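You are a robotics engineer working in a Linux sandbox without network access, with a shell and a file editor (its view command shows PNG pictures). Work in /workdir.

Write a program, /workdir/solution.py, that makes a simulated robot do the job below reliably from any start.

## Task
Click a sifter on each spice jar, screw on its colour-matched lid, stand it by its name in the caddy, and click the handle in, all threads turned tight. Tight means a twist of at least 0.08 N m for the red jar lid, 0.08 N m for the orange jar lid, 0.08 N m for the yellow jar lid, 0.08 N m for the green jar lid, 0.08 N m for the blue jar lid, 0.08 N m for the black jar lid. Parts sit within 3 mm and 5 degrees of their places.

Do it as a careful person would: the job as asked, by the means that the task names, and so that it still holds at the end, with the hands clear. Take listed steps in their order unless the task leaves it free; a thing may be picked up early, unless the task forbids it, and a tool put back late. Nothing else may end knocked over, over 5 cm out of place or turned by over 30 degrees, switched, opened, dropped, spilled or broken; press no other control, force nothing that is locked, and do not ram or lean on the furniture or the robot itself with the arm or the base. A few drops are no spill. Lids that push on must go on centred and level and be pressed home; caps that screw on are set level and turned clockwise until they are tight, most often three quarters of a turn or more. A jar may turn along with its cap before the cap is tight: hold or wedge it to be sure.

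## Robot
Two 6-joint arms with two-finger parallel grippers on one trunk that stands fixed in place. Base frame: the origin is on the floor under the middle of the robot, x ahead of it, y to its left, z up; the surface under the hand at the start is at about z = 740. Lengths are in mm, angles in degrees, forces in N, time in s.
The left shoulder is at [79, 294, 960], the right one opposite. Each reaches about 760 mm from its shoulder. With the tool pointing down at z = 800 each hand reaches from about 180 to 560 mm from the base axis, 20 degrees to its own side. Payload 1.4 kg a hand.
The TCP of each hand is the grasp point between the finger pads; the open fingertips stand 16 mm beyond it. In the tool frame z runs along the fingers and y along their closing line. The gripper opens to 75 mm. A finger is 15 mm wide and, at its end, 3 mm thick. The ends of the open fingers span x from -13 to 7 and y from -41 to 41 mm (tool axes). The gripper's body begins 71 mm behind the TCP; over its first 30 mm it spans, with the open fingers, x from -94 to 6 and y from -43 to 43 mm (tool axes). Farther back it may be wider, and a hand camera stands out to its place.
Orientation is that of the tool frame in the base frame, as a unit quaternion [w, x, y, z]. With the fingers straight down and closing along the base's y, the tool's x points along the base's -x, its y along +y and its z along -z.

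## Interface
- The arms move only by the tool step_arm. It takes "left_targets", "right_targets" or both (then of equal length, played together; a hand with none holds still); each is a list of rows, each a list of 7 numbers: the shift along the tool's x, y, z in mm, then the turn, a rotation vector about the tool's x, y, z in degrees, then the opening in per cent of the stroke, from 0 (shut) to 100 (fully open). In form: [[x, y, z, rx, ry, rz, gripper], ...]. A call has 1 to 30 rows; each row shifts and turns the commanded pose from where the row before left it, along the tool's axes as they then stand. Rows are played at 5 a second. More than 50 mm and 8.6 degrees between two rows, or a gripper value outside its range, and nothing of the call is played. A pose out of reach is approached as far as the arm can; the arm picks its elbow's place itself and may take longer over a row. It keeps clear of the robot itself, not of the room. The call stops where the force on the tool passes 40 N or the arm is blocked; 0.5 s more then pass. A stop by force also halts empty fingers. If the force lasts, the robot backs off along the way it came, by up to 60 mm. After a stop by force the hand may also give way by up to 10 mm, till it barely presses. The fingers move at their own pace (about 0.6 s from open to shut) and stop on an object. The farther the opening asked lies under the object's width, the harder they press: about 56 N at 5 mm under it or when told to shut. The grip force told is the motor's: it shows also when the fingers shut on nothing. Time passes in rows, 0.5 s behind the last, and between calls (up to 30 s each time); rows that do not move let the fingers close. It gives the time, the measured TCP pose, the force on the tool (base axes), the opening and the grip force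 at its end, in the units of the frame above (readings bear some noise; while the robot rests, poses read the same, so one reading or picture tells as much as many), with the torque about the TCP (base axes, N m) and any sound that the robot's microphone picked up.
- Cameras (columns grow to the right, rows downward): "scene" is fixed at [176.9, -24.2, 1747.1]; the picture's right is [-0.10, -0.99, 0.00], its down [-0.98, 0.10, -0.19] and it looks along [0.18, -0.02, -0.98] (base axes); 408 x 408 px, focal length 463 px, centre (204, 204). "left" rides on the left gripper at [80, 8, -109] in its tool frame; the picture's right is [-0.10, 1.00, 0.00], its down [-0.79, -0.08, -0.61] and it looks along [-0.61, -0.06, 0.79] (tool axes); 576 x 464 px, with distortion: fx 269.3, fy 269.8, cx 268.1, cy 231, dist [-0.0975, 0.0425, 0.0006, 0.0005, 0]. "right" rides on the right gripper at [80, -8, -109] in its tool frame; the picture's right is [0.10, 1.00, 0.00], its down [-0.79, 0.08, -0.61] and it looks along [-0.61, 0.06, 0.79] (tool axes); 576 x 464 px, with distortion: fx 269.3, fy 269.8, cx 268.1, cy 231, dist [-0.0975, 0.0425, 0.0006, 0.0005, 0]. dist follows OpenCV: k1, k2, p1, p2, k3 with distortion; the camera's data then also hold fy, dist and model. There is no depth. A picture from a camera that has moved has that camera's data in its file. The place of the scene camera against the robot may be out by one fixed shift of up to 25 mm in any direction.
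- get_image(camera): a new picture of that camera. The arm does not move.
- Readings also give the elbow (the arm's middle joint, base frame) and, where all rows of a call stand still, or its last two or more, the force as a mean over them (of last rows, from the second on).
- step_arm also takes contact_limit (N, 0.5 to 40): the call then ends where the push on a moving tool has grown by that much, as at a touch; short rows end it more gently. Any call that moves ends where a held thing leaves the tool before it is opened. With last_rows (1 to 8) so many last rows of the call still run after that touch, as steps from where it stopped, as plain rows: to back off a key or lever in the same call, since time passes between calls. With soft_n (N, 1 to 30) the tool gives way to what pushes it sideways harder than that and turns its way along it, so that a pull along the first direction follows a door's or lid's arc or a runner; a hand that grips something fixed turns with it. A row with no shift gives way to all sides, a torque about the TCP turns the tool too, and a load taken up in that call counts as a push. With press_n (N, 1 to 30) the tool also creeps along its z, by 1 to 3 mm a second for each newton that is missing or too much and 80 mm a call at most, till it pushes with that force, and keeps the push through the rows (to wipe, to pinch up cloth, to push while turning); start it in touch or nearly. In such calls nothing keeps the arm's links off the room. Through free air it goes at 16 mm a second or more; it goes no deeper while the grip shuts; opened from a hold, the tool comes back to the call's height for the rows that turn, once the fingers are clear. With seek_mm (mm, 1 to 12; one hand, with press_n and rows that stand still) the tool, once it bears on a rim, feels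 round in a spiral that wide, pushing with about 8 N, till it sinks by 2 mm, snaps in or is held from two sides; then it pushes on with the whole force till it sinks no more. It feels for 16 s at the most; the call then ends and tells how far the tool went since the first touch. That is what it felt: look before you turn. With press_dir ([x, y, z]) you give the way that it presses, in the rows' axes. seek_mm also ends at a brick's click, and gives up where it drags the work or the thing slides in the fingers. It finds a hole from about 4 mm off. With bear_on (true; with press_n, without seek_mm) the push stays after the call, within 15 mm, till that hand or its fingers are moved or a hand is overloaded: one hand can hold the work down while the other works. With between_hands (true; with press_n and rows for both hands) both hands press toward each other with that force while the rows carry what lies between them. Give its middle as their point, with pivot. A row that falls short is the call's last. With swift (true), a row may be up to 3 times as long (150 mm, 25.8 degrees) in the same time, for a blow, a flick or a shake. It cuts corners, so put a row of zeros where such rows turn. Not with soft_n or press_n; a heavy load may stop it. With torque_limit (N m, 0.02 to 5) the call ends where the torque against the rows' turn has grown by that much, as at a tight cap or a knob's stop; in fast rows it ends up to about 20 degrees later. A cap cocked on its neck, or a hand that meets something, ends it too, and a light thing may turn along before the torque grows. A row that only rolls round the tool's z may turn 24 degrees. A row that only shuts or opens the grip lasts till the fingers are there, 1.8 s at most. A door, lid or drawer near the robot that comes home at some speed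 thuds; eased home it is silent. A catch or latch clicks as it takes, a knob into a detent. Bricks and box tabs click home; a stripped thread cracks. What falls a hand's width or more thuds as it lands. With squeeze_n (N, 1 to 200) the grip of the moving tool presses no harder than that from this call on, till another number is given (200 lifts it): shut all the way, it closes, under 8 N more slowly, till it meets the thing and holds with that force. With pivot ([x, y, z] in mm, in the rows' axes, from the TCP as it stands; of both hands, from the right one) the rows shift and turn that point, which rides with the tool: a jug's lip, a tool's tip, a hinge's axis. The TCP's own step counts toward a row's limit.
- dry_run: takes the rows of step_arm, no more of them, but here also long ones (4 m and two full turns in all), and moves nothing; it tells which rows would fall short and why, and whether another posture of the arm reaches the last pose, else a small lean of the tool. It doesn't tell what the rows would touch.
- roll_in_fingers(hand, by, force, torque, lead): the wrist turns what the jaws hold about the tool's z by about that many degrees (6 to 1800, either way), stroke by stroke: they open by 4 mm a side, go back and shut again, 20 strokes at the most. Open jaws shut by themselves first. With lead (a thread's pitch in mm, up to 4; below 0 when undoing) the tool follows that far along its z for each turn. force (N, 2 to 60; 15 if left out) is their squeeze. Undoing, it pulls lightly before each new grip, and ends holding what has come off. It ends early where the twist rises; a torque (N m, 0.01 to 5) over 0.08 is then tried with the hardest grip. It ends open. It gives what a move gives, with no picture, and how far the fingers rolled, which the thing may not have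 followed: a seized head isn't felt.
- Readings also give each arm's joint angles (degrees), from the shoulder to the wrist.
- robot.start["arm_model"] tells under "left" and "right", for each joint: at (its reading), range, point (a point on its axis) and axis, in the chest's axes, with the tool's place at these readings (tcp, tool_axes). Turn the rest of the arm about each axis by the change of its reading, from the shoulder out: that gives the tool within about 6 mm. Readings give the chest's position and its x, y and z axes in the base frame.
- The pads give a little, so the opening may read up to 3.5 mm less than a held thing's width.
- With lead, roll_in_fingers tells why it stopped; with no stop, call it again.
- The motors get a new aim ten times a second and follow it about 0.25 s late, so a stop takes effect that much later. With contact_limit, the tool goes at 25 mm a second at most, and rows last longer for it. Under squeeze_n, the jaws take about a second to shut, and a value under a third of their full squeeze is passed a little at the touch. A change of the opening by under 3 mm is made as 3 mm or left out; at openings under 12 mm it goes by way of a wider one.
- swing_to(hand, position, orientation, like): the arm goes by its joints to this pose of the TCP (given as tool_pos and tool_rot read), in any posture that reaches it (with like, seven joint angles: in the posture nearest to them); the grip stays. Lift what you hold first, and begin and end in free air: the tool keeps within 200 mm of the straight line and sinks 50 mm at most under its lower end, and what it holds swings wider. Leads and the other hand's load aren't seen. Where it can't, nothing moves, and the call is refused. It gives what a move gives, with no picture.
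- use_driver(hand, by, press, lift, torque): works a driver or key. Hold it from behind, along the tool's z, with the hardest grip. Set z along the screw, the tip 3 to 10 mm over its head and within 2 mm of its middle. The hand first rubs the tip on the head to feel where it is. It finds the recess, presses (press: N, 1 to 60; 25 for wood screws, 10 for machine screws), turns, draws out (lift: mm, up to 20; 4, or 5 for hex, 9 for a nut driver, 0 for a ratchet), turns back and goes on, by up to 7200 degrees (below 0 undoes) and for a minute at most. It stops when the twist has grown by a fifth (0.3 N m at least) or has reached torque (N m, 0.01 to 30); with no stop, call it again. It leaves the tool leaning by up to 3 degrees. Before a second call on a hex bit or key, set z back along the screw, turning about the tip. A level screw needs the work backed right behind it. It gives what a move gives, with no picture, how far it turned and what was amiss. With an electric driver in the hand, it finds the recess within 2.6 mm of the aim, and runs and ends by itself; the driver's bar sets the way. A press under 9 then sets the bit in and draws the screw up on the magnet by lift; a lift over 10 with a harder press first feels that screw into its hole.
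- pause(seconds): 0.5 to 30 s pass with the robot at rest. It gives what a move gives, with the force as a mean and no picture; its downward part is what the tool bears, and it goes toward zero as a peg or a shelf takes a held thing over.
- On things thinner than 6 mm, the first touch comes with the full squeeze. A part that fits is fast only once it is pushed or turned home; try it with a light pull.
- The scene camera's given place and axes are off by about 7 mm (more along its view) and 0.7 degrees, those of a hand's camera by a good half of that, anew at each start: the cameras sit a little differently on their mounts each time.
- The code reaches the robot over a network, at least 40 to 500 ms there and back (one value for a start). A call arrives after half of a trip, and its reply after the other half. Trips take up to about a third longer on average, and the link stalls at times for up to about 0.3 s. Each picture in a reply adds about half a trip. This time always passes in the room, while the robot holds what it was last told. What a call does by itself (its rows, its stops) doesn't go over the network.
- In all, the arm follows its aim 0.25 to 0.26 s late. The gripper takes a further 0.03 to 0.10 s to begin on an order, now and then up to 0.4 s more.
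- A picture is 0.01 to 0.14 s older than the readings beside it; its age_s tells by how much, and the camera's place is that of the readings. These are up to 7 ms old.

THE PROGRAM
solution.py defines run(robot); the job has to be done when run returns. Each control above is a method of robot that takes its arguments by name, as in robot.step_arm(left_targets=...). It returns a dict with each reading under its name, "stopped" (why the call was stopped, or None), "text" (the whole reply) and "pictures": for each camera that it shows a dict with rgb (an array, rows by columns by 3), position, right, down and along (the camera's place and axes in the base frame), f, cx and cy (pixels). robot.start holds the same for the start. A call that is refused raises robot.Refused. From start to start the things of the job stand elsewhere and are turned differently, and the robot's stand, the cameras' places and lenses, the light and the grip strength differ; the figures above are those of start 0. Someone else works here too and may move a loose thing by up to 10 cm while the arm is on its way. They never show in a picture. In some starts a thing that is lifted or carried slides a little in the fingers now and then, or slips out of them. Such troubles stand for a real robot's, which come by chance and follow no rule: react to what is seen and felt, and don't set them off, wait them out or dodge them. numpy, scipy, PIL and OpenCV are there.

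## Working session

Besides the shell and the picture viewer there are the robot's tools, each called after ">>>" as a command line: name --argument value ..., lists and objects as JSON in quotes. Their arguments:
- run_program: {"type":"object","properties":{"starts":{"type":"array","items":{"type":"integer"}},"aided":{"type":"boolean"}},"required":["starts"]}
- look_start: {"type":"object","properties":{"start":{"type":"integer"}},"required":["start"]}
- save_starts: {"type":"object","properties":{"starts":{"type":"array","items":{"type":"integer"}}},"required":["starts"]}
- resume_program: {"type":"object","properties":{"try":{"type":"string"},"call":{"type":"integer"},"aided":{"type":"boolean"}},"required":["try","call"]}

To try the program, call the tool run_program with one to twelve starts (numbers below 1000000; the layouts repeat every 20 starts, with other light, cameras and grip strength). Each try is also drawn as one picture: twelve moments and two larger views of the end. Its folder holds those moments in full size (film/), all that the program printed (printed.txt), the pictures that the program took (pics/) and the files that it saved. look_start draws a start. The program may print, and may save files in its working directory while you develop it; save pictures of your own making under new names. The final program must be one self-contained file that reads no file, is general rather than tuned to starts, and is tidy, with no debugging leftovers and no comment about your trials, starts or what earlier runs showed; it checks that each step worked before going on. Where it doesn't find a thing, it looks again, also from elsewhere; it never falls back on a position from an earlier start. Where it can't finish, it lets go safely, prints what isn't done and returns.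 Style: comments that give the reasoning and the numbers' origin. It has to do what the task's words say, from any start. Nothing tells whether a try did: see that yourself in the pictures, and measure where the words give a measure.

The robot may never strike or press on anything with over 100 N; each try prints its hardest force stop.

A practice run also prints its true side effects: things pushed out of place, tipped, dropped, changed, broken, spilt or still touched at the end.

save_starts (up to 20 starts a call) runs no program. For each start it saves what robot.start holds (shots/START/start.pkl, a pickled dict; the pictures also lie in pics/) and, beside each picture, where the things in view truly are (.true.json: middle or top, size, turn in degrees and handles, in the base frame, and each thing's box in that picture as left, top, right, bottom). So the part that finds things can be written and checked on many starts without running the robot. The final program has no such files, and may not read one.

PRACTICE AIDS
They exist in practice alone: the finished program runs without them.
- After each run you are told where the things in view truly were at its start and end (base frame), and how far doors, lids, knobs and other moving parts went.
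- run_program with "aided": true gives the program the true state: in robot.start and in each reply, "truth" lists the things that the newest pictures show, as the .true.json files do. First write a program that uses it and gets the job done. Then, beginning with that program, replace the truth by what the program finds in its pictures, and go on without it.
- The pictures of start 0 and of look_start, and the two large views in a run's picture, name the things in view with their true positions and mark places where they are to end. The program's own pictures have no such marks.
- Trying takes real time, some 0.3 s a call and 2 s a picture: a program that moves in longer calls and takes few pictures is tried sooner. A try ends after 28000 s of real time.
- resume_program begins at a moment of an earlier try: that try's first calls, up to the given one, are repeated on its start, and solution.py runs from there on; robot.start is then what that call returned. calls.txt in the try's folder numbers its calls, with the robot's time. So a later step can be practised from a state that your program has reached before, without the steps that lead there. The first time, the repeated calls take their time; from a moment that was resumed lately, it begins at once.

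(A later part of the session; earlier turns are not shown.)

```bash
cd /workdir; sed -n 22,70p src/d_measure.py; cat src/e_find.py src/f_room.py
```

```text
# A finger's two edges as its hand's camera sees them: tool x, y beyond the pad, z.
FINGER_SLANT = np.array([[5.4, 0, 16.1], [-5.3, 0, 15.4], [-17.5, 0.3, 3.7], [-30.5, 1.0, -11.4],
                         [-46.5, 2.4, -27.0]])
FINGER_BACK = np.array([[5.2, 3.3, 14.1], [5.3, 5.3, 2.8], [5.1, 7.8, -10.8], [4.9, 17.1, -32.5],
                        [5.9, 24.3, -52.5]])

DARKER, EITHER, BRIGHTER = -1, 0, 1     # the inside of an outline against its outside


def arc(radius, z, count, middle=0.0, half=np.pi, centre=(0, 0), inside=EITHER):
    """Part of a level circle: points, the way out of the outline, and its contrast."""
    angles = middle + half * ((np.arange(count) + 0.5) * 2 / count - 1)
    out = np.c_[np.cos(angles), np.sin(angles), np.zeros(count)]
    return out * radius + [*centre, z], out, np.cross(UP, out), inside


def segment(start, end, out, count, inside=EITHER):
    start, end = np.asarray(start, float), np.asarray(end, float)
    share = (np.arange(count)[:, None] + 0.5) / count
    way = (end - start) / np.linalg.norm(end - start)
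    return start + share * (end - start), np.tile(out, (count, 1)), np.tile(way, (count, 1)), inside


def flanks(eye, start, end, radius, count):
    """The two sides of a rod, as seen from eye."""
    start, end = np.asarray(start, float), np.asarray(end, float)
    axis = (end - start) / np.linalg.norm(end - start)
    sight = eye - start - axis * ((eye - start) @ axis)
    distance = np.linalg.norm(sight)
    if distance < 1.5 * radius:
        return []
    sight, near = sight / distance, radius / distance
    outs = [near * sight + side * np.sqrt(1 - near ** 2) * np.cross(axis, sight) for side in (-1, 1)]
    sides = [segment(start + radius * out, end + radius * out, out, count) for out in outs]
    return [(*(np.vstack([a, b]) for a, b in zip(sides[0][:3], sides[1][:3])), EITHER)]


def rectangle(size, z, centre=(0, 0), count=5):
    corners = np.array([[1, 1], [-1, 1], [-1, -1], [1, -1], [1, 1]]) * size[:2] / 2 + centre
    sides = [segment([*(0.9 * a + 0.1 * b), z], [*(0.1 * a + 0.9 * b), z], out, count)
             for a, b, out in zip(corners, corners[1:], ([0, 1, 0], [-1, 0, 0], [0, -1, 0], [1, 0, 0]))]
    return (*(np.vstack([side[i] for side in sides]) for i in range(3)), EITHER)


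def outlines(thing, eye):
    """The edges that a thing shows toward eye (given in its own frame)."""
    toward, distance = np.arctan2(eye[1], eye[0]), np.hypot(eye[0], eye[1])
    near = np.arccos(min(1.0, LID_R / max(distance, 1.0)))      # half the side that faces the eye



# --------------------------------------------------------------------------
# Finding: colour patterns, looked for all over the table
# --------------------------------------------------------------------------

CELL = 3.0
GRID = np.stack(np.meshgrid(np.arange(120, 900, CELL), np.arange(-660, 540, CELL), indexing="ij"), -1)

# A tint is log red/green, log blue/green and log brightness, each less that of the table,
# which takes out the light's and the camera's cast.
TINTS = {
    "table": (0, 0, 0), "white": (-0.14, 0.18, 0.6), "glass": (-0.15, 0.17, 0.2),
    "wood": (0.17, -0.13, -0.36), "well": (0.12, -0.04, -0.75),
    "red lid": (0.93, 0.14, -0.4), "orange lid": (0.51, -0.72, -0.18), "yellow lid": (0.04, -0.85, 0.06),
    "green lid": (-0.75, -0.36, -0.37), "blue lid": (-0.65, 0.79, -0.3), "black lid": (-0.17, 0.23, -0.72),
    "red spice": (0.5, 0.09, -0.58), "orange spice": (0.45, -0.02, -0.38), "yellow spice": (0.11, -0.44, -0.26),
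    "green spice": (-0.17, -0.1, -0.47), "blue spice": (-0.08, 0.04, 0.16), "black spice": (-0.08, 0.14, -0.56),
    "red label": (0.35, 0.08, -0.1), "orange label": (0.24, -0.1, 0.1), "yellow label": (0.04, -0.5, 0.07),
    "green label": (-0.22, -0.05, 0.0), "blue label": (-0.14, 0.43, 0.0), "black label": (-0.06, 0.12, -0.2)}

# The first two values of the tint of a jar's label or a lid's side, which don't catch the glare.
HUES = {"red": (0.76, 0.03), "orange": (0.49, -0.58), "yellow": (0.1, -0.9),
        "green": (-0.53, -0.33), "blue": (-0.34, 0.6), "black": (-0.06, 0.1)}


def ring(radius, count, centre=(0, 0)):
    return arc(radius, 0, count, centre=centre)[0][:, :2]


def pattern(thing, filled):
    """What a thing looks like from above: tint, height, points and weight. A weight below zero
    marks where that tint must end. A perfect match scores 1. filled: the caddy's wells with jars."""
    def disc(tint, z, radius):
        return [(tint, z, np.vstack([ring(radius - 4, 12), ring(radius / 4, 4)]), 1),
                (tint, z, ring(radius + 5, 16), -1)]

    if thing.kind == "sifter" or thing.top == "sifter":
        return disc("white", height_of(thing), SIFTER_R)
    if thing.kind == "lid" or thing.top == "lid":
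        return disc(thing.colour + " lid", height_of(thing), LID_R)
    if thing.kind == "jar":
        return [("glass", JAR_H, ring(16, 16), 0.5), ("glass", JAR_H, ring(7, 8), -0.2),
                (thing.colour + " spice", JAR_H, ring(7, 8), 0.5),
                (thing.colour + " spice", JAR_H, ring(16, 16), -0.2), ("table", JAR_H, ring(16, 16), -0.5)]
    if thing.kind == "caddy":
        z = CADDY_SIZE[2]
        between = [(x, y) for x in (-96, -33, 33, 96) for y in (-56, -16, 16, 56)]
        parts = [("wood", z, np.array(between + [(-66, 0), (0, 0), (66, 0)]), 0.3)]
        for colour, (x, y) in WELLS.items():
            label = np.array([(x + dx, np.sign(y) * LABEL_Y) for dx in (-18, 0, 18)])
            if colour in filled:
                parts += [(colour + " lid", WELL_FLOOR + CAPPED_H, ring(17, 6, (x, y)), 0.7 / 6)]
            else:
                parts += [("well", z, ring(13, 3, (x, y)), 0.3 / 6), (colour + " label", z, label, 0.4 / 6)]
        return parts
    z = STAND_SIZE[2]
    return [("wood", z, np.array([(x, y) for x in (-42, -20, 0, 20, 42) for y in (-19, 19)]), 0.7),
            ("wood", z, rectangle(STAND_SIZE + 16, z, count=4)[0][:, :2], -0.7),
            ("wood", STAND_FLOOR + GRIP_Z, np.array([(-14, 0), (0, 0), (14, 0)]), 0.3)]


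class Chart:
    """A view laid out on level planes over the table."""

    def __init__(self, view):
        self.view, self.planes, self.likenesses = view, {}, {}
        colours, shown = self.plane(0.0)
        middle = shown & (np.abs(GRID - [450, -80]) < [220, 320]).all(-1)
        self.table = np.median(colours[middle], 0) if middle.sum() > 500 else None

    def plane(self, z):
        if z not in self.planes:
            points = np.dstack([GRID, np.full(GRID.shape[:2], TABLE + z)])
            pixels = self.view.project(points)
            image = cv2.GaussianBlur(self.view.smooth, (0, 0), 0.01 + 1.2 * self.view.dist.any())
            self.planes[z] = self.view.sample(pixels, image), self.view.shows(pixels) & self.view.faces(points)
        return self.planes[z]

    def tints(self, colours):
        logs = np.log((colours + 12) / (self.table + 12))      # 12 grey levels calm the dark's grain
        return np.stack([logs[..., 0] - logs[..., 1], logs[..., 2] - logs[..., 1], logs.mean(-1)], -1)

    def colour(self, tint):
        red, blue, bright = TINTS[tint]
        return (self.table + 12) * np.exp(np.array([red, 0, blue]) + bright - (red + blue) / 3) - 12

    def likeness(self, tint, z, sheen=0.0):
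        """0 to 1 for each cell. Hues hold to 0.06; strong colours also vary in strength."""
        if (tint, z, sheen) not in self.likenesses:
            colours, shown = self.plane(z)
            # Light adds up before the picture's gamma of about 2.
            expected = np.sqrt(self.colour(tint) ** 2 + sheen * self.colour("white") ** 2)
            distances = []
            for wanted in self.tints(np.array([expected, np.minimum(expected, 252)])):      # it may burn out
                off, strength = self.tints(colours) - wanted, np.hypot(*wanted[:2])
                along = off[..., :2] @ wanted[:2] / (strength + 1e-9)
                across = (off[..., :2] ** 2).sum(-1) - along ** 2
                distances.append(across / (0.06 + 0.1 * strength) ** 2 + (along / (0.05 + 0.3 * strength)) ** 2
                                 + (off[..., 2] / 0.35) ** 2)
            self.likenesses[tint, z, sheen] = (np.exp(-np.minimum(*distances) / 2) * shown).astype(np.float32)
        return self.likenesses[tint, z, sheen]

    def scores(self, thing, floor, filled):
        """For each cell, how well the thing would fit there, floor mm over the table, and at which turn."""
        best, turn = np.full(GRID.shape[:2], -1.0, np.float32), np.zeros(GRID.shape[:2])
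        rim, (rows, columns) = 45, best.shape
        # A lid's glossy top may mirror a lamp, which washes its colour out.
        sheens = (0.0, 0.06, 0.18, 0.4) if "lid" in (thing.kind, thing.top) else (0.0,)
        yaws = range(0, {"caddy": 360, "stand": 180}.get(thing.kind, 1), 4)
        for sheen, yaw in itertools.product(sheens, yaws):
            score = np.full_like(best, -0.4 * sheen)
            for tint, z, points, weight in pattern(thing, filled):
                image = np.pad(self.likeness(tint, floor + z, sheen), rim)
                cells = np.rint(points @ rot([0, 0, yaw])[:2, :2].T / CELL).astype(int) + rim
                score += weight / len(cells) * sum(image[i:i + rows, j:j + columns] for i, j in cells)
            turn[score > best] = yaw
            best = np.maximum(best, score)
        # A picture of it on the instruction card has no table round it.
        around = ndimage.uniform_filter(self.likeness("table", 0.0), 101 if floor or thing.kind == "caddy" else 41)
        return best * np.clip(around / 0.15, 0, 1), turn

    def colour_of(self, thing, others):
        """The colour of a jar's label or a lid's side, or None if too little of it shows."""
        view, pose = self.view, thing.pose()
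        eye = carry(inverse(pose), view.eye)
        heights = np.linspace(32, 48, 5) if thing.kind == "jar" else np.linspace(4, 19, 5)
        points = carry(pose, np.vstack([arc(22.5, z, 9, np.arctan2(eye[1], eye[0]), 0.7)[0] for z in heights]))
        pixels = view.project(points)
        shown = view.shows(pixels) & view.faces(points)
        shown &= ~np.any([hides(other, view.eye, points) for other in others if other is not thing], 0)
        if shown.sum() < 25 or np.hypot(*eye[:2]) < 45:
            return None
        tints = self.tints(view.sample(pixels)[shown])
        hue = np.median(tints[tints[:, 2] <= np.median(tints[:, 2]), :2], 0)      # without the white lettering
        return min(HUES, key=lambda colour: np.linalg.norm(hue - HUES[colour]))


# --------------------------------------------------------------------------
# The room: what stands where, and what the hand would touch
# --------------------------------------------------------------------------

LOOSE_IN_STAND = np.array([0.5, 0.5, 0.5, 2.0, 0.3, 0.7])       # the handle may lean by some degrees in it


def footprint(thing):
    """Half length, half width and corner radius of the space that a thing takes on the table."""
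    return {"sifter": (0, 0, SIFTER_R), "lid": (0, 0, LID_R), "jar": (0, 0, LID_R),
            "caddy": (*CADDY_SIZE[:2] / 2, 0), "stand": (*STAND_SIZE[:2] / 2, 0),
            "handle": (LEG_X - 3, 0, GRIP_R)}[thing.kind]


def gap_to(thing, points):
    """Level distance from points to a thing's footprint."""
    pose, (length, width, radius) = thing.pose(), footprint(thing)
    local = (np.asarray(points)[..., :2] - pose[:2, 3]) @ rot([0, 0, bearing(pose[:3, 0])])[:2, :2]
    return np.linalg.norm(np.maximum(np.abs(local) - [length, width], 0), axis=-1) - radius


def hand_points(width):
    """Points on the hand's hull in the tool frame: fingers, rails, motor, camera and wrist."""
    points = []
    for z, front, thick in ((16, -5, 3), (10, -11, 4.2), (4, -17.5, 5.3), (-3, -24, 6.5), (-11, -30.5, 8),
                            (-20, -40, 12), (-30, -50, 16.5), (-41, -68, 21), (-53, -90, 24.5)):
        points += itertools.product(np.linspace(front, 5.5, 2 - int(front / 14)),
                                    (-width / 2 - thick, width / 2 + thick), [z])
    points += itertools.product(np.linspace(-94, 8, 5), np.linspace(-62, 62, 6), (-60, -90))
    points += itertools.product((74, 102), (-22, 0, 22), (-104, -132))
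    points += itertools.product((25, 50), (-12, 12), [-108])
    for z in (-125, -165, -200):
        points += list(arc(36, z, 8, centre=(-44, 0))[0])
    return np.array(points, float)


def hull_of(arm):
    """Points on the hand and round the underside of what it holds, in the tool frame."""
    points, held = hand_points(max(arm.width, arm.opening * STROKE / 100)), arm.held
    if held is None:
        return points
    if held.kind == "handle":
        load = np.array([[x, 0, z] for x in (-LEG_X, LEG_X) for z in (0, 40)], float)
    else:
        load = np.vstack([arc(footprint(held)[2], 0, 10)[0], np.zeros(3)])
    return np.vstack([points, carry(held.local(), load)])


class Obstacles:
    """Things as upright blocks with rounded corners, with the table, the robot's plate and its arms' feet."""

    def __init__(self, things, robot_shift):
        blocks = [(*t.at[:2], bearing(t.pose()[:3, 0]), *footprint(t), t.at[2] + height_of(t)) for t in things]
        blocks += [(robot_shift, 0, 0, PLATE_EDGE, 434, 0, PLATE_TOP)]
        blocks += [(robot_shift + 60, 300 * side, 0, 0, 0, 66, 1010) for side in SIDE.values()]
        self.x, self.y, yaw, self.length, self.width, self.radius, self.top = np.array(blocks).T[:, :, None]
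        self.cos, self.sin = np.cos(np.radians(yaw)), np.sin(np.radians(yaw))

    def distances(self, points):
        x, y = points[:, 0] - self.x, points[:, 1] - self.y
        aside = np.hypot(np.maximum(np.abs(self.cos * x + self.sin * y) - self.length, 0),
                         np.maximum(np.abs(self.cos * y - self.sin * x) - self.width, 0)) - self.radius
        above = points[:, 2] - self.top
        return np.where((aside > 0) & (above > 0), np.hypot(aside, above), np.maximum(aside, above)).min(0)

    def clearance(self, pose, hull):
        """mm to spare, beyond what the hand may stray: 2 mm at the TCP and 3 degrees about it."""
        points, lever = carry(pose, hull), np.linalg.norm(hull, axis=1)
        off_table = (points[:, 2] - TABLE - 4)[np.hypot(hull[:, 0], hull[:, 2] - 8) > 22]     # the pads may skim it
        return min((self.distances(points) - 2 - 0.05 * lever).min(), off_table.min())


class Room:
    def __init__(self, robot):
        self.robot = robot
        belief = self.belief = Belief()
        self.arms = [Arm(robot, hand, belief) for hand in SIDE]
        self.scene_pose = given_pose(robot.start["pictures"]["scene"])
        self.scene_error = belief.add([12, 12, 20, 0.6, 0.6, 0.6])
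        self.caddy, self.stand, self.handle = (Thing(belief, kind) for kind in ("caddy", "stand", "handle"))
        self.jars = [Thing(belief, "jar", colour) for colour in WELLS]
        self.lids = [Thing(belief, "lid", colour) for colour in WELLS]
        self.sifters = [Thing(belief, "sifter") for _ in WELLS]
        self.handle.put(frame(UP * STAND_FLOOR), LOOSE_IN_STAND, self.stand)
        self.all_lids = list(self.lids)     # self.lids and self.sifters hold those not yet on a jar
        self.attempt = None     # what a hand is about to do
        self.failed = []        # the attempts in which something went wrong
        self.missed = set()     # things not seen where they were believed to be
        self.bare = np.zeros(GRID.shape[:2], bool)      # table that is known to be table

    @property
    def things(self):
        return [self.caddy, self.stand, self.handle, *self.jars, *self.lids, *self.sifters]

    @property
    def known(self):
        return [t for t in self.things if t.rough is not None and getattr(t.holder, "rough", 0) is not None]

    def lid_of(self, jar):
        return next(lid for lid in self.all_lids if lid.colour == jar.colour)

    def well(self, jar, height=WELL_FLOOR):
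        return carry(self.caddy.pose(), [*WELLS[jar.colour], height])

    def obstacles(self, *but):
        return Obstacles([t for t in self.known if t not in but and not isinstance(t.holder, Arm)],
                         max(self.belief.mean[arm.foot[0]] for arm in self.arms))

    def scene_camera(self, values):
        return nudged(self.scene_pose, values[self.scene_error])

    def look(self, arm):
        picture = self.robot.get_image(camera=arm.hand)["pictures"][arm.hand]
        arm.note_picture(picture)
        view = View(picture, arm.camera())
        if arm.finger_sightings < 2 and not arm.held:
            self.sight_fingers(arm, view)
        hide_hand(view, arm)
        survey = self.study(Survey(self.belief, view, arm.camera, np.r_[arm.index, arm.mount], self.known))
        chart = Chart(view)
        for thing in self.jars + self.lids if chart.table is not None else ():
            if thing.holder is None and thing in survey.things and survey.sees(thing):
                thing.votes[chart.colour_of(thing, survey.things)] += 1
        return survey

    def sort_colours(self):
        """From above, paprika and cayenne look much alike: go by what the close pictures have shown."""
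        for group in [jar for jar in self.jars if jar.top != "lid"], self.lids:
            def merit(colours):
                return sum(t.votes[colour] + (t.colour == colour) / 2 for t, colour in zip(group, colours))

            for thing, colour in zip(group, max(itertools.permutations([t.colour for t in group]), key=merit)):
                thing.colour = colour

    def sight_fingers(self, arm, view):
        """The fingers show how the camera sits on the hand, if what is behind them is bright."""
        before = self.belief.mean.copy(), self.belief.cov.copy()
        survey = Survey(self.belief, view, arm.camera, np.r_[arm.index, arm.mount], [arm.fingers]).run()
        if survey.support.get(arm.fingers, 0) >= 0.85:
            arm.finger_sightings += 1
        else:
            self.belief.mean, self.belief.cov = before
        view.pose = arm.camera()

    def look_from_above(self):
        picture = self.robot.get_image(camera="scene")["pictures"]["scene"]
        view = View(picture, self.scene_camera(self.belief.mean))
        return self.study(Survey(self.belief, view, self.scene_camera, self.scene_error, self.known))

    def map_table(self, view):
        """Where a thing may be set down: among the parts, or on wood 45 mm from all else."""
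        points = np.c_[GRID.reshape(-1, 2), np.full(GRID.size // 2, TABLE)]
        wood = ndimage.uniform_filter(Chart(view).likeness("table", 0.0), 3) > 0.35
        taken = np.any([hides(t, view.eye, points) for t in self.known], 0).reshape(wood.shape)
        among = np.zeros(wood.shape, np.uint8)
        cells = np.array([(t.at[:2] - GRID[0, 0])[::-1] / CELL for t in self.known], np.int32)
        cv2.fillConvexPoly(among, cv2.convexHull(cells), 1)
        inner = ndimage.distance_transform_edt(wood | ndimage.binary_dilation(taken | (among > 0), iterations=3))
        regions = ndimage.label((inner * CELL > 45) | (among > 0))[0]
        self.bare = regions == regions[among > 0][0]

    def study(self, survey):
        """Measure what is known; then look for what is unknown or no longer in its place."""
        survey.run()
        for thing in self.known:
            if thing.holder is None and survey.visible.get(thing, 0) > 0.25 and not survey.sees(thing):
                self.confirm(survey, thing, thing.pose(), 0.6)      # it may only have been nudged
        self.missed = {t for t in self.known if not survey.sees(t)
                       and (t in self.missed or t.holder is None and survey.misses(t))}
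        wanted = [t for t in self.things if t is not self.handle and (t.rough is None or t in self.missed)]
        if wanted:
            self.find(survey, wanted)
            survey.things = self.known
        return survey

    def floors(self, thing):
        """The heights over the table at which a thing may stand, and where: a dropped jar may also be on the caddy."""
        if thing.fast and self.caddy in self.known:
            in_well = np.min([distances(GRID, self.well(jar)) for jar in self.jars], 0) < 7
            on_top = (gap_to(self.caddy, GRID) <= 0) & ~in_well
            return {0.0: gap_to(self.caddy, GRID) > 15, WELL_FLOOR: in_well, CADDY_SIZE[2]: on_top}
        return {0.0: True}

    def find(self, survey, wanted):
        chart = Chart(survey.view)
        if chart.table is None:
            return
        filled = [jar.colour for jar in self.jars if jar.holder is self.caddy]
        scores = {}
        for thing in wanted:
            for floor, where in self.floors(thing).items():
                score, turn = chart.scores(thing, floor, filled)
                scores[thing, floor] = score * where, turn
        for _ in range(len(wanted) + 8):
            placed = [t for t in self.known if t not in wanted and t.holder is None]
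            free = np.min([gap_to(t, GRID) for t in placed] + [np.full(GRID.shape[:2], 99)], 0)
            options = []
            for (thing, floor), (score, turn) in scores.items():
                # A thing is moved by 10 cm at most, and like things are laid out together.
                near = [thing] if thing.rough is not None else [t for t in placed if t.kind == thing.kind]
                stray = np.min([gap_to(t, GRID) for t in near], 0) if near else 0
                merit = score - np.maximum(stray - 130, 0) / 1500
                merit *= (floor > 0) | (free > sum(footprint(thing)[1:]) - 8)
                cell = np.unravel_index(merit.argmax(), merit.shape)
                if thing in wanted and merit[cell] > 0.4:
                    # The caddy goes first, as parts of it look like the stand, and the black lid last.
                    rank = {"caddy": 1, "black lid": -1}.get(str(thing), 0)
                    options.append((rank + merit[cell], thing, floor, cell, turn[cell]))
            if not options:
                return
            _, thing, floor, cell, yaw = max(options, key=lambda option: option[0])
            # The caddy's colours can't be mistaken; wood on wood and glass have faint edges.
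            least = {"caddy": 0.3, "stand": 0.5, "jar": 0.58}.get(thing.kind, 0.66)
            if self.confirm(survey, thing, frame([*GRID[cell], TABLE + floor], [0, 0, yaw]), least):
                wanted.remove(thing)
                thing.votes.clear()
            else:
                scores[thing, floor][0][distances(GRID, GRID[cell]) < 20] = 0

    def confirm(self, survey, thing, pose, least):
        """Accept that a thing stands at about this pose if at least this share of its outline fits there."""
        belief, camera = self.belief, survey.view.pose
        before = thing.rough, thing.holder, belief.mean.copy(), belief.cov.copy()
        thing.put(pose, Thing.ON_TABLE * 3)
        check = Survey(belief, survey.view, lambda values: camera, [], self.known).run([thing])
        if check.support.get(thing, 0) < least:
            thing.rough, thing.holder, belief.mean, belief.cov = before
            return False
        survey.support[thing], survey.visible[thing] = check.support[thing], check.visible[thing]
        self.missed.discard(thing)
        top = thing.at + UP * height_of(thing)

        def placed_by(values):
            error = survey.camera_of(values) @ inverse(camera)
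            eye, way = carry(error, camera[:3, 3]), error[:3, :3] @ (top - camera[:3, 3])
            return frame(eye + way * (top[2] - eye[2]) / way[2], [0, 0, rotvec(error[:3, :3])[2]])

        belief.loosen(thing.index, Thing.ON_TABLE * 1.5)
        belief.tie(thing.index, belief.slopes(placed_by, survey.camera_index))
        return True
```

```bash
cd /workdir; cat src/g_plan.py
```

```text
# --------------------------------------------------------------------------
# Planning: which arm holds a thing how, and by which way it goes
# --------------------------------------------------------------------------

BITE = np.array([-1.0, 0.0, 8.0])       # the point of the pads that a thing's axis runs through
PITCHES = (0, 10, 20, 28, 35, 40, 45, 50, -12)      # forward for reach, back to lift the camera over the plate
SLACK = 3.5                             # degrees kept from any joint's limit when planning
SPARE = 15.0                            # the fingers open this much wider than what they take
TURN_OPENING = 62.0
CROSSING = TABLE + CAPPED_H + 25        # hand and load travel over the jars, in case one has been moved
NOWHERE = np.array([5000.0, 0.0, TABLE])

Attempt = collections.namedtuple("Attempt", "kind arm pose")


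def width_of(thing):
    return 2 * {"sifter": SIFTER_R, "lid": LID_R, "jar": LID_R, "handle": GRIP_R}[thing.kind]


def bite_height(thing, pitch):
    if thing.kind == "sifter":
        # As deep as the fingertips' lower corner allows, with 1.4 mm left over the table.
        return 1.4 + 8.1 * np.cos(np.radians(pitch)) + 5.4 * abs(np.sin(np.radians(pitch)))
    if thing.kind == "lid":
        return 13.0 + max(pitch, 0) / 25
    return CAPPED_H - 10 if thing.fast else 48.0       # an open jar by its body, above its weight


def grasp(thing, base, heading, pitch):
    """The tool's pose that holds a round thing whose underside is at base."""
    return pointing(base + UP * bite_height(thing, pitch), heading, pitch) @ frame(-BITE)


def comfort(arm, pose, hull, obstacles, robot_parts=None):
    """How good a pose is to work in, with 35 mm of straight lift from it; None if it won't do.
    For a hard push, give the robot's parts: the controller keeps even the aim clear of them."""
    free = min(arm.slack_at(pose), arm.slack_at(raised(pose, 35)))
    clear = obstacles.clearance(pose, hull) if free >= SLACK else -1
    if clear < 0 or robot_parts and robot_parts.distances(carry(arm.pushing_aim(pose, 30), hull)).min() < 5:
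        return None
    return min(free, 14) / 14 + min(clear, 10) / 6 - abs(arm.chain.polar(pose)[3]) / 250


def headings(arm, base):
    return bearing(base - arm.chain.foot) + np.arange(-110, 111, 10)


class Planner(Room):
    def holds(self, thing, base, grips=None, onto=None):
        """For each grip (arm, pitch) that can hold the thing at base, or press it onto a jar there: its merit
        and best heading. A round thing may be taken at one heading and set down at another, but at one pitch."""
        obstacles, robot_parts = self.obstacles(thing, onto), onto and self.obstacles(*self.things)
        hull, found = hand_points(width_of(thing) + SPARE), {}
        for arm, pitch in itertools.product(self.arms, PITCHES) if grips is None else grips:
            if apart(base, arm.chain.foot) > 540 + 4 * max(pitch, 0):
                continue
            options = []
            for heading in headings(arm, base):
                pose = grasp(thing, base, heading, pitch)
                merit = comfort(arm, pose, hull, obstacles, robot_parts)
                if merit is not None:
                    options.append((merit - abs(pitch) / 90 - self.mishaps(thing, arm, pose), heading))
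            if options:
                found[arm, pitch] = max(options)
        return found

    def mishaps(self, thing, arm, pose):
        """What has gone wrong in a pose speaks against it, and against those within 40 mm and degrees."""
        return sum(0.7 for failed in self.failed if (failed.kind, failed.arm) == (thing.kind, arm)
                   and np.linalg.norm(twist(failed.pose, pose)) < 40)

    def turning_range(self, arm, jar, base):
        """The widest run of headings through which the upright hand can turn a lid on this jar.
        Where this arm's work has failed three times, the jar had better go elsewhere."""
        if sum(failed.arm is arm and apart(failed.pose, base) < 30 for failed in self.failed) >= 3:
            return None
        lid, hull = self.lid_of(jar), hand_points(TURN_OPENING)
        obstacles, robot_parts = self.obstacles(jar), self.obstacles(*self.things)
        best, run = [], []
        for heading in headings(arm, base)[1:-1]:
            pose = grasp(lid, base + UP * (CAPPED_H - LID_H), heading, 0)
            run = run + [heading] if comfort(arm, pose, hull, obstacles, robot_parts) is not None else []
            best = max(best, run, key=len)
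        return (best[0], best[-1]) if len(best) > 12 else None

    def spots(self, thing, gap):
        """Free places for a thing, every 12 mm, and how far each is from the nearest other thing."""
        places = GRID[::4, ::4][self.bare[::4, ::4]]
        gaps = np.min([gap_to(t, places) for t in self.known if t is not thing and t.holder is None], 0)
        gaps -= width_of(thing) / 2
        return np.c_[places, np.full(len(places), TABLE)][gaps > gap], gaps[gaps > gap]

    @contextlib.contextmanager
    def supposing(self, thing, place):
        """Plan as if a thing stood at place."""
        rough, holder = thing.rough, thing.holder
        thing.rough, thing.holder = frame(place - self.belief.mean[thing.index[:3]]), None
        yield
        thing.rough, thing.holder = rough, holder

    def loose(self):
        return [t for t in self.known if t.holder is None and t.kind in ("sifter", "lid", "jar")]

    def ease(self, thing, grips):
        """How well a thing can be taken where it stands; a jar's lid also needs room to be turned."""
        merit = max([-1.5] + [merit for merit, _ in self.holds(thing, thing.at, grips).values()])
        if thing.kind == "jar":
            return merit / 3 + 3 * (thing.fast or self.turnable(thing))
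        return merit

    def turnable(self, jar):
        return any(self.turning_range(arm, jar, jar.at) for arm in self.arms)

    def best_spot(self, thing, gap, liking, judge):
        """The free place that judge rates best and that least hinders the work on its neighbours,
        out of the likeliest hundred that lie apart."""
        unhindered = {}

        def hindrance(place):
            total = 0.0
            for other in self.loose():
                # The hand stands out 115 mm from what it holds.
                if other is not thing and apart(other.at, place) < 115 + 2 * LID_R:
                    if other not in unhindered:
                        with self.supposing(thing, NOWHERE):
                            grips = foremost(self.holds(other, other.at))
                            unhindered[other] = grips, self.ease(other, grips)
                    with self.supposing(thing, place):
                        total += unhindered[other][1] - self.ease(other, unhindered[other][0])
            return total

        places, gaps = self.spots(thing, gap)
        likings = np.minimum(gaps, 50) / 40 + liking(places)
        tried, found, harmless = [], [], 0
        for i in np.argsort(-likings):
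            if harmless == 5 or len(tried) == 100:
                break
            if all(apart(places[i], other) > 25 for other in tried):
                tried.append(places[i])
                merit = judge(places[i])
                if merit is not None:
                    harm = hindrance(places[i])
                    found.append((merit + likings[i] - 2 * harm, i))
                    harmless += harm < 0.7
        return places[max(found)[1]] if found else None

    def halfway(self, thing, here, there):
        """A place to which a thing can be taken with a grip of here, to go on with one of there."""
        def judge(place):
            middle = self.holds(thing, place, dict.fromkeys(foremost(here) + foremost(there)))
            legs = shared(here, middle), shared(middle, there)
            return None if None in legs else legs[0][0] + legs[1][0]

        def liking(places):
            beyond = [np.min([np.maximum(distances(places, arm.chain.foot) - 400 - 4 * pitch, 0)
                              for arm, pitch in foremost(grips)], 0) for grips in (here, there)]
            return -sum(beyond) / 60 - np.maximum(290 - places[:, 0], 0) / 60 - distances(places, thing.at) / 800

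        return self.best_spot(thing, 12, liking, judge) if here and there else None

    def bench(self, jar, here):
        """A place to which a jar can be taken and at which a lid can be turned on it, best by the
        arm that can also fetch that lid."""
        lid = self.lid_of(jar)
        fetchers = [arm for arm, _ in self.holds(lid, lid.at, [(arm, 0) for arm in self.arms])]
        others = [other for other in self.jars if other is not jar and other in self.known]

        def judge(place):
            ranges = {arm: self.turning_range(arm, jar, place) for arm in self.arms}
            merits = [(span[1] - span[0]) / 100 + (arm in fetchers) for arm, span in ranges.items() if span]
            leg = merits and shared(here, self.holds(jar, place, list(here)))
            return leg[0] + max(merits) if leg else None

        def liking(places):
            beyond = {arm: np.maximum(distances(places, arm.chain.foot) - 410, 0) / 25 for arm in self.arms}
            crowding = sum(np.maximum(95 - distances(places, other.at), 0) for other in others) / 15
            return (np.max([(arm in fetchers) / 2 - beyond[arm] for arm in self.arms], 0) - crowding
                    - np.maximum(265 - places[:, 0], 0) / 25 - distances(places, jar.at) / 500)

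        return self.best_spot(jar, 22, liking, judge) if here else None

    def handle_grasps(self, arm):
        """Ways for this arm to take the handle where it is and hold it in the caddy, either way round:
        merit, the tool's pose in the handle's frame, and the handle's in the caddy's. The bar is round,
        so the fingers may come from any side as long as they close across it."""
        handle, found = self.handle, []
        hull, obstacles, source = hand_points(width_of(handle) + 2 * SPARE), self.obstacles(handle), handle.pose()
        seats = [frame(UP * HANDLE_FLOOR, [0, 0, turn]) for turn in (0, 180)]
        if handle.holder is self.caddy:
            seats = [handle.rough]
        for azimuth, tilt, sign in itertools.product(range(0, 360, 8), range(0, 61, 6), (1, -1)):
            fingers = level(azimuth, np.sin(np.radians(tilt))) - UP * np.cos(np.radians(tilt))
            across = sign * np.cross([1, 0, 0], fingers) / np.hypot(*fingers[1:])
            grip = frame(UP * GRIP_Z, np.c_[np.cross(across, fingers), across, fingers]) @ frame(-BITE)
            taking = comfort(arm, source @ grip, hull, obstacles)
            for seat in seats if taking is not None else ():
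                pose = self.caddy.pose() @ seat @ grip
                setting = comfort(arm, pose, hull, obstacles)
                if setting is None or handle.holder is self.stand and arm.slack_at(raised(pose, CAPPED_H + 15)) < SLACK:
                    continue
                # The camera should have both legs' ends well in its picture, and the soft wrist
                # should bear little of the push (its lever in m).
                ends = carry(inverse(grip @ arm.camera_mount), [[-LEG_X, 0, 0], [LEG_X, 0, 0]])
                outside = np.maximum(np.abs(ends[:, :2] / ends[:, 2:]) - [0.8, 0.7], 0).max()
                lever = np.abs(arm.chain.torques(arm.chain.solve(pose), UP, self.caddy.at)[3:]).max()
                merit = (taking + setting - tilt / 100 - 4 * outside * (handle.holder is self.stand) - 20 * lever
                         - self.mishaps(handle, arm, source @ grip) - self.mishaps(handle, arm, pose))
                found.append((merit, grip, seat))
        return found

    def viewpoints(self, place):
        """Poses, from three sides, in which a hand's camera has a place in view ahead of the fingers."""
        obstacles = self.obstacles()
        arms = sorted(self.arms, key=lambda arm: apart(place, arm.chain.foot))
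        for aside in (0, 60, -60):
            for arm, pitch in itertools.product(arms, (0, 15, 30, 45)):
                heading = bearing(place[:2] - arm.chain.foot[:2]) + aside
                pose = self.lookout(arm, pointing([*place[:2], TABLE + 40], heading, pitch) @ frame(UP * -150))
                if arm.slack_at(pose) >= SLACK and obstacles.clearance(pose, hull_of(arm)) > 10:
                    yield arm, pose
                    break

    def lookout(self, arm, pose):
        """The pose drawn back along the fingers till all is over the jars' height, and moved out till the
        plate hides nothing below it; the pose itself if that takes under 20 mm or can't be done."""
        hull, obstacles = hull_of(arm), self.obstacles()
        back = max(CROSSING + 5 - carry(pose, hull)[:, 2].min(), 0) / -pose[2, 2]
        view, below = pose @ frame(UP * -back), np.array([pose[0, 3] - 20, pose[1, 3], TABLE])
        while behind_plate((view @ arm.camera_mount)[:3, 3], below) and view[0, 3] < 290:
            view = shifted(view, [10, 0, 0])
        for rise in range(0, 100, 20) if np.linalg.norm(twist(pose, view)) > 20 else ():
            higher = arm.reachable(raised(view, rise))
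            if higher is not None and obstacles.clearance(higher, hull) > 7:
                return higher
        return pose

    def route(self, arm, goal):
        """Poses to goal: up, across and down; lower than CROSSING only where the arm can't go so high."""
        start, hull, obstacles = arm.pose(), hull_of(arm), self.obstacles()
        ends = np.array([arm.chain.polar(start), arm.chain.polar(goal)])

        def leg(first, last):
            way = twist(arm.chain.unpolar(first), arm.chain.unpolar(last))
            rows = max(np.linalg.norm(way[:3]) / (28 if arm.held else 36),
                       np.abs(last - first + [0, 0, 0, last[1] - first[1], 0, 0])[[1, 3, 4, 5]].max() / 6.5)
            return [arm.reachable(arm.chain.unpolar(first + (last - first) * share))
                    for share in eased(rows)] if rows > 0.05 else []

        lowest = CROSSING - min((hull @ pose[2, :3]).min() for pose in (start, goal))
        for height in [*np.arange(lowest, 1070, 20), *np.arange(lowest - 20, TABLE, -20)]:
            tops = ends.copy()
            tops[:, 2] = np.maximum(tops[:, 2], height)
            across = leg(*tops)
            if all(pose is not None and obstacles.clearance(pose, hull) > 7 for pose in across):
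                poses = leg(ends[0], tops[0]) + across + leg(tops[1], ends[1])
                if all(pose is not None for pose in poses):
                    return poses
        raise Setback(f"no clear way for the {arm.hand} arm")


def foremost(grips):
    """The two best grips of each arm."""
    ranked = sorted(grips, key=lambda grip: -grips[grip][0])
    return [grip for hand in SIDE for grip in [g for g in ranked if g[0].hand == hand][:2]]


def shared(here, there):
    """The best grip that serves at both places: merit, arm, pitch and the two headings."""
    options = [(here[grip][0] + there[grip][0], *grip, here[grip][1], there[grip][1])
               for grip in here if grip in there]
    return max(options, key=lambda option: option[0], default=None)
```

```bash
cd /workdir; sed -n 1,300p src/h_job.py
```

```text
# --------------------------------------------------------------------------
# Skills
# --------------------------------------------------------------------------

SQUEEZE = {"sifter": 45, "lid": 56, "jar": 56, "handle": 56}        # N; the pads pass on 0.8 of it as a push
WEIGHT = {"sifter": 0.0, "lid": 0.1, "jar": 1.2, "handle": 0.6}     # N, by how far each pulls the hand down
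PULSE = np.array([0.3, 0.55, 0.8, 1, 1, 1, 0.7, 0.4, 0.15, 0])      # a push, row by row
TIGHT = 0.09        # N m over the free running twist; 0.08 are asked for


class Hands(Planner):
    def park(self, arm):
        """Out to the side, where it is clear of the other arm and of the scene camera's view."""
        if not arm.parked:
            side = SIDE[arm.hand]
            arm.glide(self.route(arm, pointing([200, 480 * side, 1000], 50 * side)))
            arm.parked = True

    def travel(self, arm, goal):
        self.park(next(other for other in self.arms if other is not arm))
        arm.parked = False
        arm.glide(self.route(arm, goal))

    def overview(self):
        for arm in self.arms:
            self.park(arm)
        return self.look_from_above()

    def look_at_load(self, arm):
        """Measure how the held thing lies in the fingers, allowing for more and more of a slide."""
        held = arm.held
        for slide in (1, 3, 8):
            if not arm.still_holds():
                raise Setback(f"the {held} slipped out")
            # Between flat pads a thing can slide and turn in their plane only.
            self.belief.loosen(held.index, slide * np.array([0.7, 0.05, 0.7, 0.05, 0.05, 0.05]))
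            held.may_turn([0, 1, 0], BITE, slide * (0.3 if held is self.handle else 1.0))
            if held is self.handle:     # its round bar can also roll between them
                held.may_turn(held.local()[:3, 0], BITE, slide * 1.0)
            survey = self.look(arm)
            if survey.sees(held):
                break
        return survey

    def expect(self, arm, thing, may_be_hidden=False):
        """Look, and make sure that this thing, and what the hand holds, are where they should be."""
        before = thing.at
        survey = self.look_at_load(arm) if arm.held else self.look(arm)
        if arm.held and not survey.sees(arm.held):
            raise Setback(f"the {arm.held} doesn't lie in the fingers as it should")
        if thing in self.missed or not (may_be_hidden or survey.sees(thing)):
            self.missed.add(thing)
            raise Setback(f"the {thing} isn't to be seen in its place")
        if apart(thing.at, before) > 12:
            raise Setback(f"the {thing} has been moved")

    def approach(self, arm, thing, goal, offset):
        """Stop at offset from the pose that goal gives, with a look before the way down: the thing
        that the hand is going to, or one near it, may have been moved in the meantime."""
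        self.attempt = Attempt((arm.held or thing).kind, arm, goal())
        hover = shifted(goal(), offset)
        lookout = self.lookout(arm, hover)
        self.travel(arm, lookout)
        self.expect(arm, thing)
        self.check_room(arm, thing, goal())
        if lookout is not hover:
            self.travel(arm, shifted(goal(), offset))
            self.expect(arm, thing, may_be_hidden=True)
            self.check_room(arm, thing, goal())

    def check_room(self, arm, thing, pose):
        for other in self.missed:
            if apart(other.at, pose) < 200:
                raise Setback(f"the {other} is gone from its place, and may be in the way")
        if self.obstacles(thing).clearance(pose, hand_points(max(arm.width, arm.opening * STROKE / 100))) < -4:
            raise Setback(f"something is in the way of the {arm.hand} hand")

    def aimed(self, arm, base, heading):
        """The tool's pose, at this heading, that has the held thing upright with its underside at base."""
        local = arm.held.local()
        axis = local[:3, 2]
        pose = pointing([0, 0, 0], heading, np.degrees(np.arctan2(-axis[0], -axis[2])))
        pose = frame(turn=np.degrees(np.cross(pose[:3, :3] @ axis, UP))) @ pose
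        return shifted(pose, base - (pose @ local)[:3, 3])

    def clasp(self, arm, thing):
        """Shut the fingers on a thing and note how it lies between them."""
        arm.grip(0, squeeze_n=SQUEEZE[thing.kind])
        arm.send([], rest=2)
        if abs(arm.width - (width_of(thing) - 1.5)) > 3:      # the pads give by 1.5 mm
            raise Setback(f"the fingers shut to {arm.width:.0f} mm on the {thing}")
        local = inverse(arm.pose()) @ thing.pose()
        # The pads centre it and square it up.
        if thing is self.handle:
            axis, bite = local[:3, 0], UP * GRIP_Z
        else:
            axis, bite = local[:3, 2], UP * bite_height(thing, 0)
        centred = carry(local, bite) * [1, 0, 1]
        local = frame(turn=rot(np.degrees(np.cross(axis, axis * [1, 0, 1]))) @ local[:3, :3])
        thing.put(shifted(local, centred - carry(local, bite)), [0.6, 0.3, 0.6, 0.1, 0.1, 0.1], arm)
        thing.may_turn([0, 1, 0], BITE, 0.4)
        thing.may_turn(local[:3, 0], BITE, 2.0 if thing is self.handle else 0.3)
        arm.take(thing, WEIGHT[thing.kind])

    def close_in(self, arm, thing, goal, offset, opening):
        """Put the open fingers round a thing, in the pose that goal gives."""
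        arm.open_to(opening)
        self.approach(arm, thing, goal, offset)
        arm.slide(goal(), mm=9)
        arm.settle(goal(), BITE, 1.0, tries=2)

    def pick(self, arm, thing, pitch, heading):
        self.close_in(arm, thing, lambda: grasp(thing, thing.at, heading, pitch),
                      UP * (height_of(thing) - bite_height(thing, pitch) + 32), width_of(thing) + SPARE)
        self.clasp(arm, thing)

    def let_go(self, arm, rise=42.0, spare=SPARE):
        """Open and leave: straight up, or back along the fingers from the handle's bar."""
        way, spare = (-arm.pose()[:3, 2], 2 * SPARE) if arm.held is self.handle else (UP, spare)
        arm.take(None, 0.0)
        arm.grip(arm.width + spare)
        away = arm.reachable(shifted(arm.pose(), way * rise))
        if away is not None:
            arm.slide(away, mm=12)

    def set_down(self, arm, place, heading):
        thing = arm.held
        self.approach(arm, thing, lambda: self.aimed(arm, place, heading), UP * 18)
        if any(gap_to(t, place) < width_of(thing) / 2 + 4 for t in self.known if t.holder is None):
            raise Setback(f"the place for setting the {thing} down is taken")
        arm.slide(self.aimed(arm, place - UP * 2, heading), mm=3)
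        thing.stand(*thing.at[:2])
        self.let_go(arm, height_of(thing) - bite_height(thing, 0) + 32)
        self.expect(arm, thing, may_be_hidden=True)

    def shift(self, thing, place, here):
        _, arm, pitch, taking, setting = shared(here, self.holds(thing, place, list(here)))
        self.pick(arm, thing, pitch, taking)
        self.set_down(arm, place, setting)

    def insert(self, arm, goal, seat, mouth, depth):
        """Lower the held thing into or over something. goal gives the tool's pose for a height of
        its underside; it has gone in once it sinks from mouth to depth under a light push."""
        push, within = (4.0, 2.0) if seat.kind == "jar" else (8.0, 3.0)     # N and mm; the rim is 7 mm up or more
        self.approach(arm, seat, lambda: goal(depth), UP * (mouth + 20 - depth))
        arm.heard = ""
        for attempt in range(8):
            point = arm.held.local()[:3, 3]
            arm.slide(goal(mouth + 4), mm=5)
            self.expect(arm, seat, may_be_hidden=True)
            # If it keeps landing on the rim, the picture misleads: feel round it in a widening spiral.
            aside = level(137.5 * attempt, 0.8 * np.sqrt(max(attempt - 1, 0)))
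            if arm.settle(shifted(goal(mouth + 3), aside), point, 0.6, tries=4) > 2.5:
                continue
            arm.steer(shifted(goal(depth), aside), point, mm=1.5)
            if arm.miss(goal(depth), point)[2] < max(mouth - depth - 7, 7):
                arm.bear([goal(depth)] * 2, [push / 2, push], point, rest=1)
                if arm.miss(goal(depth), point)[2] < within + attempt / 5:
                    return
                arm.take(arm.held, WEIGHT[arm.held.kind])
            self.belief.loosen(seat.index, Thing.ON_TABLE * 0.7)        # the touch may have shifted it
        raise Setback(f"the {arm.held} keeps landing on the rim of the {seat}")

    def press_home(self, arm, pose, forces):
        """Push harder and harder until something clicks. Each push rises and falls within one call,
        since the controller takes a hand that stays far short of its aim for blocked."""
        for force in forces:
            if not arm.has_clicked():
                with contextlib.suppress(Setback):
                    arm.bear([pose] * len(PULSE), force * PULSE, arm.held.local()[:3, 3])
        return arm.has_clicked()

    def click_sifter(self, sifter, jar, arm, pitch, taking, setting):
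        def goal(height):
            return self.aimed(arm, jar.at + UP * height, setting)

        self.pick(arm, sifter, pitch, taking)
        self.insert(arm, goal, jar, JAR_H, SIFTER_RESTS)
        if not self.press_home(arm, goal(SIFTED_H - SIFTER_H), (22, 27, 32)):      # it takes about 18 N
            raise Setback(f"the sifter didn't click on the {jar}")
        self.sifters.remove(sifter)
        jar.top = "sifter"
        self.belief.loosen(jar.index, Thing.ON_TABLE)
        self.let_go(arm, 35)
        self.expect(arm, jar)

    def put_lid_on(self, jar, arm, taking, span):
        def goal(height):
            return self.aimed(arm, jar.at + UP * height, span[1])

        self.pick(arm, self.lid_of(jar), 0, taking)
        self.insert(arm, goal, jar, SIFTED_H, LID_RESTS)
        self.lids.remove(arm.held)
        jar.top = "lid"
        self.turn_lid(arm, jar, span)

    def lid_grasp(self, jar, heading):
        return grasp(self.lid_of(jar), jar.at + UP * lid_height(jar.turned), heading, 0)

    def clasp_lid(self, arm, jar):
        self.lid_of(jar).put(frame(jar.at + UP * lid_height(jar.turned)), np.zeros(6))
        self.clasp(arm, self.lid_of(jar))

    def tighten(self, jar, arm, span):
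        """Go on with a lid whose turning was broken off."""
        self.close_in(arm, jar, lambda: self.lid_grasp(jar, span[1]), UP * 42, TURN_OPENING)
        self.clasp_lid(arm, jar)
        self.turn_lid(arm, jar, span)

    def turn_lid(self, arm, jar, span):
        """Turn clockwise, in strokes, until the lid is on its seat and the twist has twice in a row been TIGHT
        over what it is while the lid runs free. The hand bears down on the lid, which holds the jar by its friction
        on the table, with 4 to 7 mN m a newton: at 26 N, the jar turns along only once the lid is tight, and
        before its thread can strip."""
        lid, heading, free, twists = arm.held, span[1], [], []
        self.belief.loosen(jar.index, Thing.ON_TABLE)
        # The controller takes a hand that stays 115 mm short of its aim for blocked.
        hardest = 95 * 30 / np.linalg.norm(twist(arm.pose(), arm.pushing_aim(arm.pose(), 30))[:3])
        while not jar.fast:
            if heading < span[0] + 12:
                self.ease_off(arm, heading)
                self.wind_back(arm, jar, span)
                heading = span[1]
            running = jar.turned < 385      # the twist rises over the last 40 degrees before the seat
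            step = min(67 if running else 20, heading - span[0])
            force = 10 if running else min(26 if jar.turned < 560 else 31, hardest)
            shares = np.linspace(0, 1, int(step / 7) + 3)[1:]
            poses = [self.aimed(arm, jar.at + UP * lid_height(jar.turned + turn), heading - turn)
                     for turn in step * shares]
            arm.bear(poses, np.interp(shares, [0, 0.6], [-arm.lift, force]), lid.local()[:3, 3], rest=2)
            if not arm.still_holds():
                raise Setback(f"the fingers slipped off the {lid}")
            heading, jar.turned = heading - step, jar.turned + step
            (free if running else twists).append(arm.twist)
            if running and apart(lid.at, jar.at) > 7:
                raise Setback(f"the {jar} leans under the hand")
            if not running and apart(lid.at, jar.at) > 4:       # a jar that turns along also wanders
                jar.stand(*lid.at[:2])
            jar.fast = jar.turned > 450 and len(twists) > 1 and min(twists[-2:]) - np.median(free or [0.03]) > TIGHT
            if jar.turned > 720 and not jar.fast:
                print(f"The {lid} is down on its seat, but its twist reads only {max(twists):.2f} N m.")
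                jar.fast = True
        self.ease_off(arm, heading)
        jar.stand(*lid.at[:2])
        self.let_go(arm)
        self.expect(arm, jar)

    def ease_off(self, arm, heading):
        pose = self.aimed(arm, arm.held.at, heading)
        arm.bear([pose] * 4, -arm.lift * np.array([0.65, 0.35, 0.1, 0]), arm.lift_point)

    def wind_back(self, arm, jar, span):
        arm.take(None, 0.0)
        arm.grip(TURN_OPENING)
        start = attitude(arm.pose())[0]
        sweep = (span[1] - start) % 360
        arm.glide([self.lid_grasp(jar, start + sweep * share) for share in eased(sweep / 7)])
        arm.settle(self.lid_grasp(jar, span[1]), BITE, 1.0, tries=2)
        self.clasp_lid(arm, jar)

    def stand_in_well(self, jar, arm, pitch, taking, setting):
        def goal(height):
            return self.aimed(arm, self.well(jar, height), setting)

        self.pick(arm, jar, pitch, taking)
        self.insert(arm, goal, self.caddy, CADDY_SIZE[2], WELL_FLOOR)
        jar.put(frame([*WELLS[jar.colour], WELL_FLOOR]), [0.5, 0.5, 0.5, 1, 1, 0.01], self.caddy)
        self.belief.loosen(self.caddy.index, Thing.ON_TABLE * 0.5)
        self.let_go(arm, spare=11)      # the next jar's lid is 20 mm away
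        self.expect(arm, jar)

    def handle_pose(self, holder, seat, height):
        """The tool's pose that has the handle over this seat of its holder, its legs' ends at height."""
        return holder.pose() @ frame(UP * height, seat[:3, :3]) @ inverse(self.handle.local())

    def fit_handle(self, arm, grip, seat):
        handle, caddy, in_stand = self.handle, self.caddy, self.handle.holder is self.stand
        self.close_in(arm, handle, lambda: handle.pose() @ grip, -45 * (handle.pose() @ grip)[:3, 2],
                      width_of(handle) + 2 * SPARE)
        self.clasp(arm, handle)
        arm.heard = ""
        if in_stand:
            arm.slide(raised(arm.pose(), STAND_SIZE[2] + 12), mm=5)
            self.insert(arm, lambda z: self.handle_pose(caddy, seat, z), caddy, CADDY_SIZE[2], HANDLE_RESTS)
        handle.fast = self.press_home(arm, self.handle_pose(caddy, seat, HANDLE_FLOOR), (20, 26, 32))   # about 15 N
        handle.put(seat, [0.3, 0.3, 3, 0.5, 0.3, 0.3], caddy)
        self.let_go(arm)
        self.expect(arm, handle)
        if not handle.fast:
            raise Setback("the handle didn't click in")

    def put_back(self, arm):
        """Put the handle back in its stand, or anything else down on a free place nearby."""
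        thing = arm.held
        if thing is self.handle:
            seat = frame(UP * STAND_FLOOR)
            self.insert(arm, lambda z: self.handle_pose(self.stand, seat, z), self.stand, STAND_SIZE[2], STAND_FLOOR)
            thing.put(seat, LOOSE_IN_STAND, self.stand)
```

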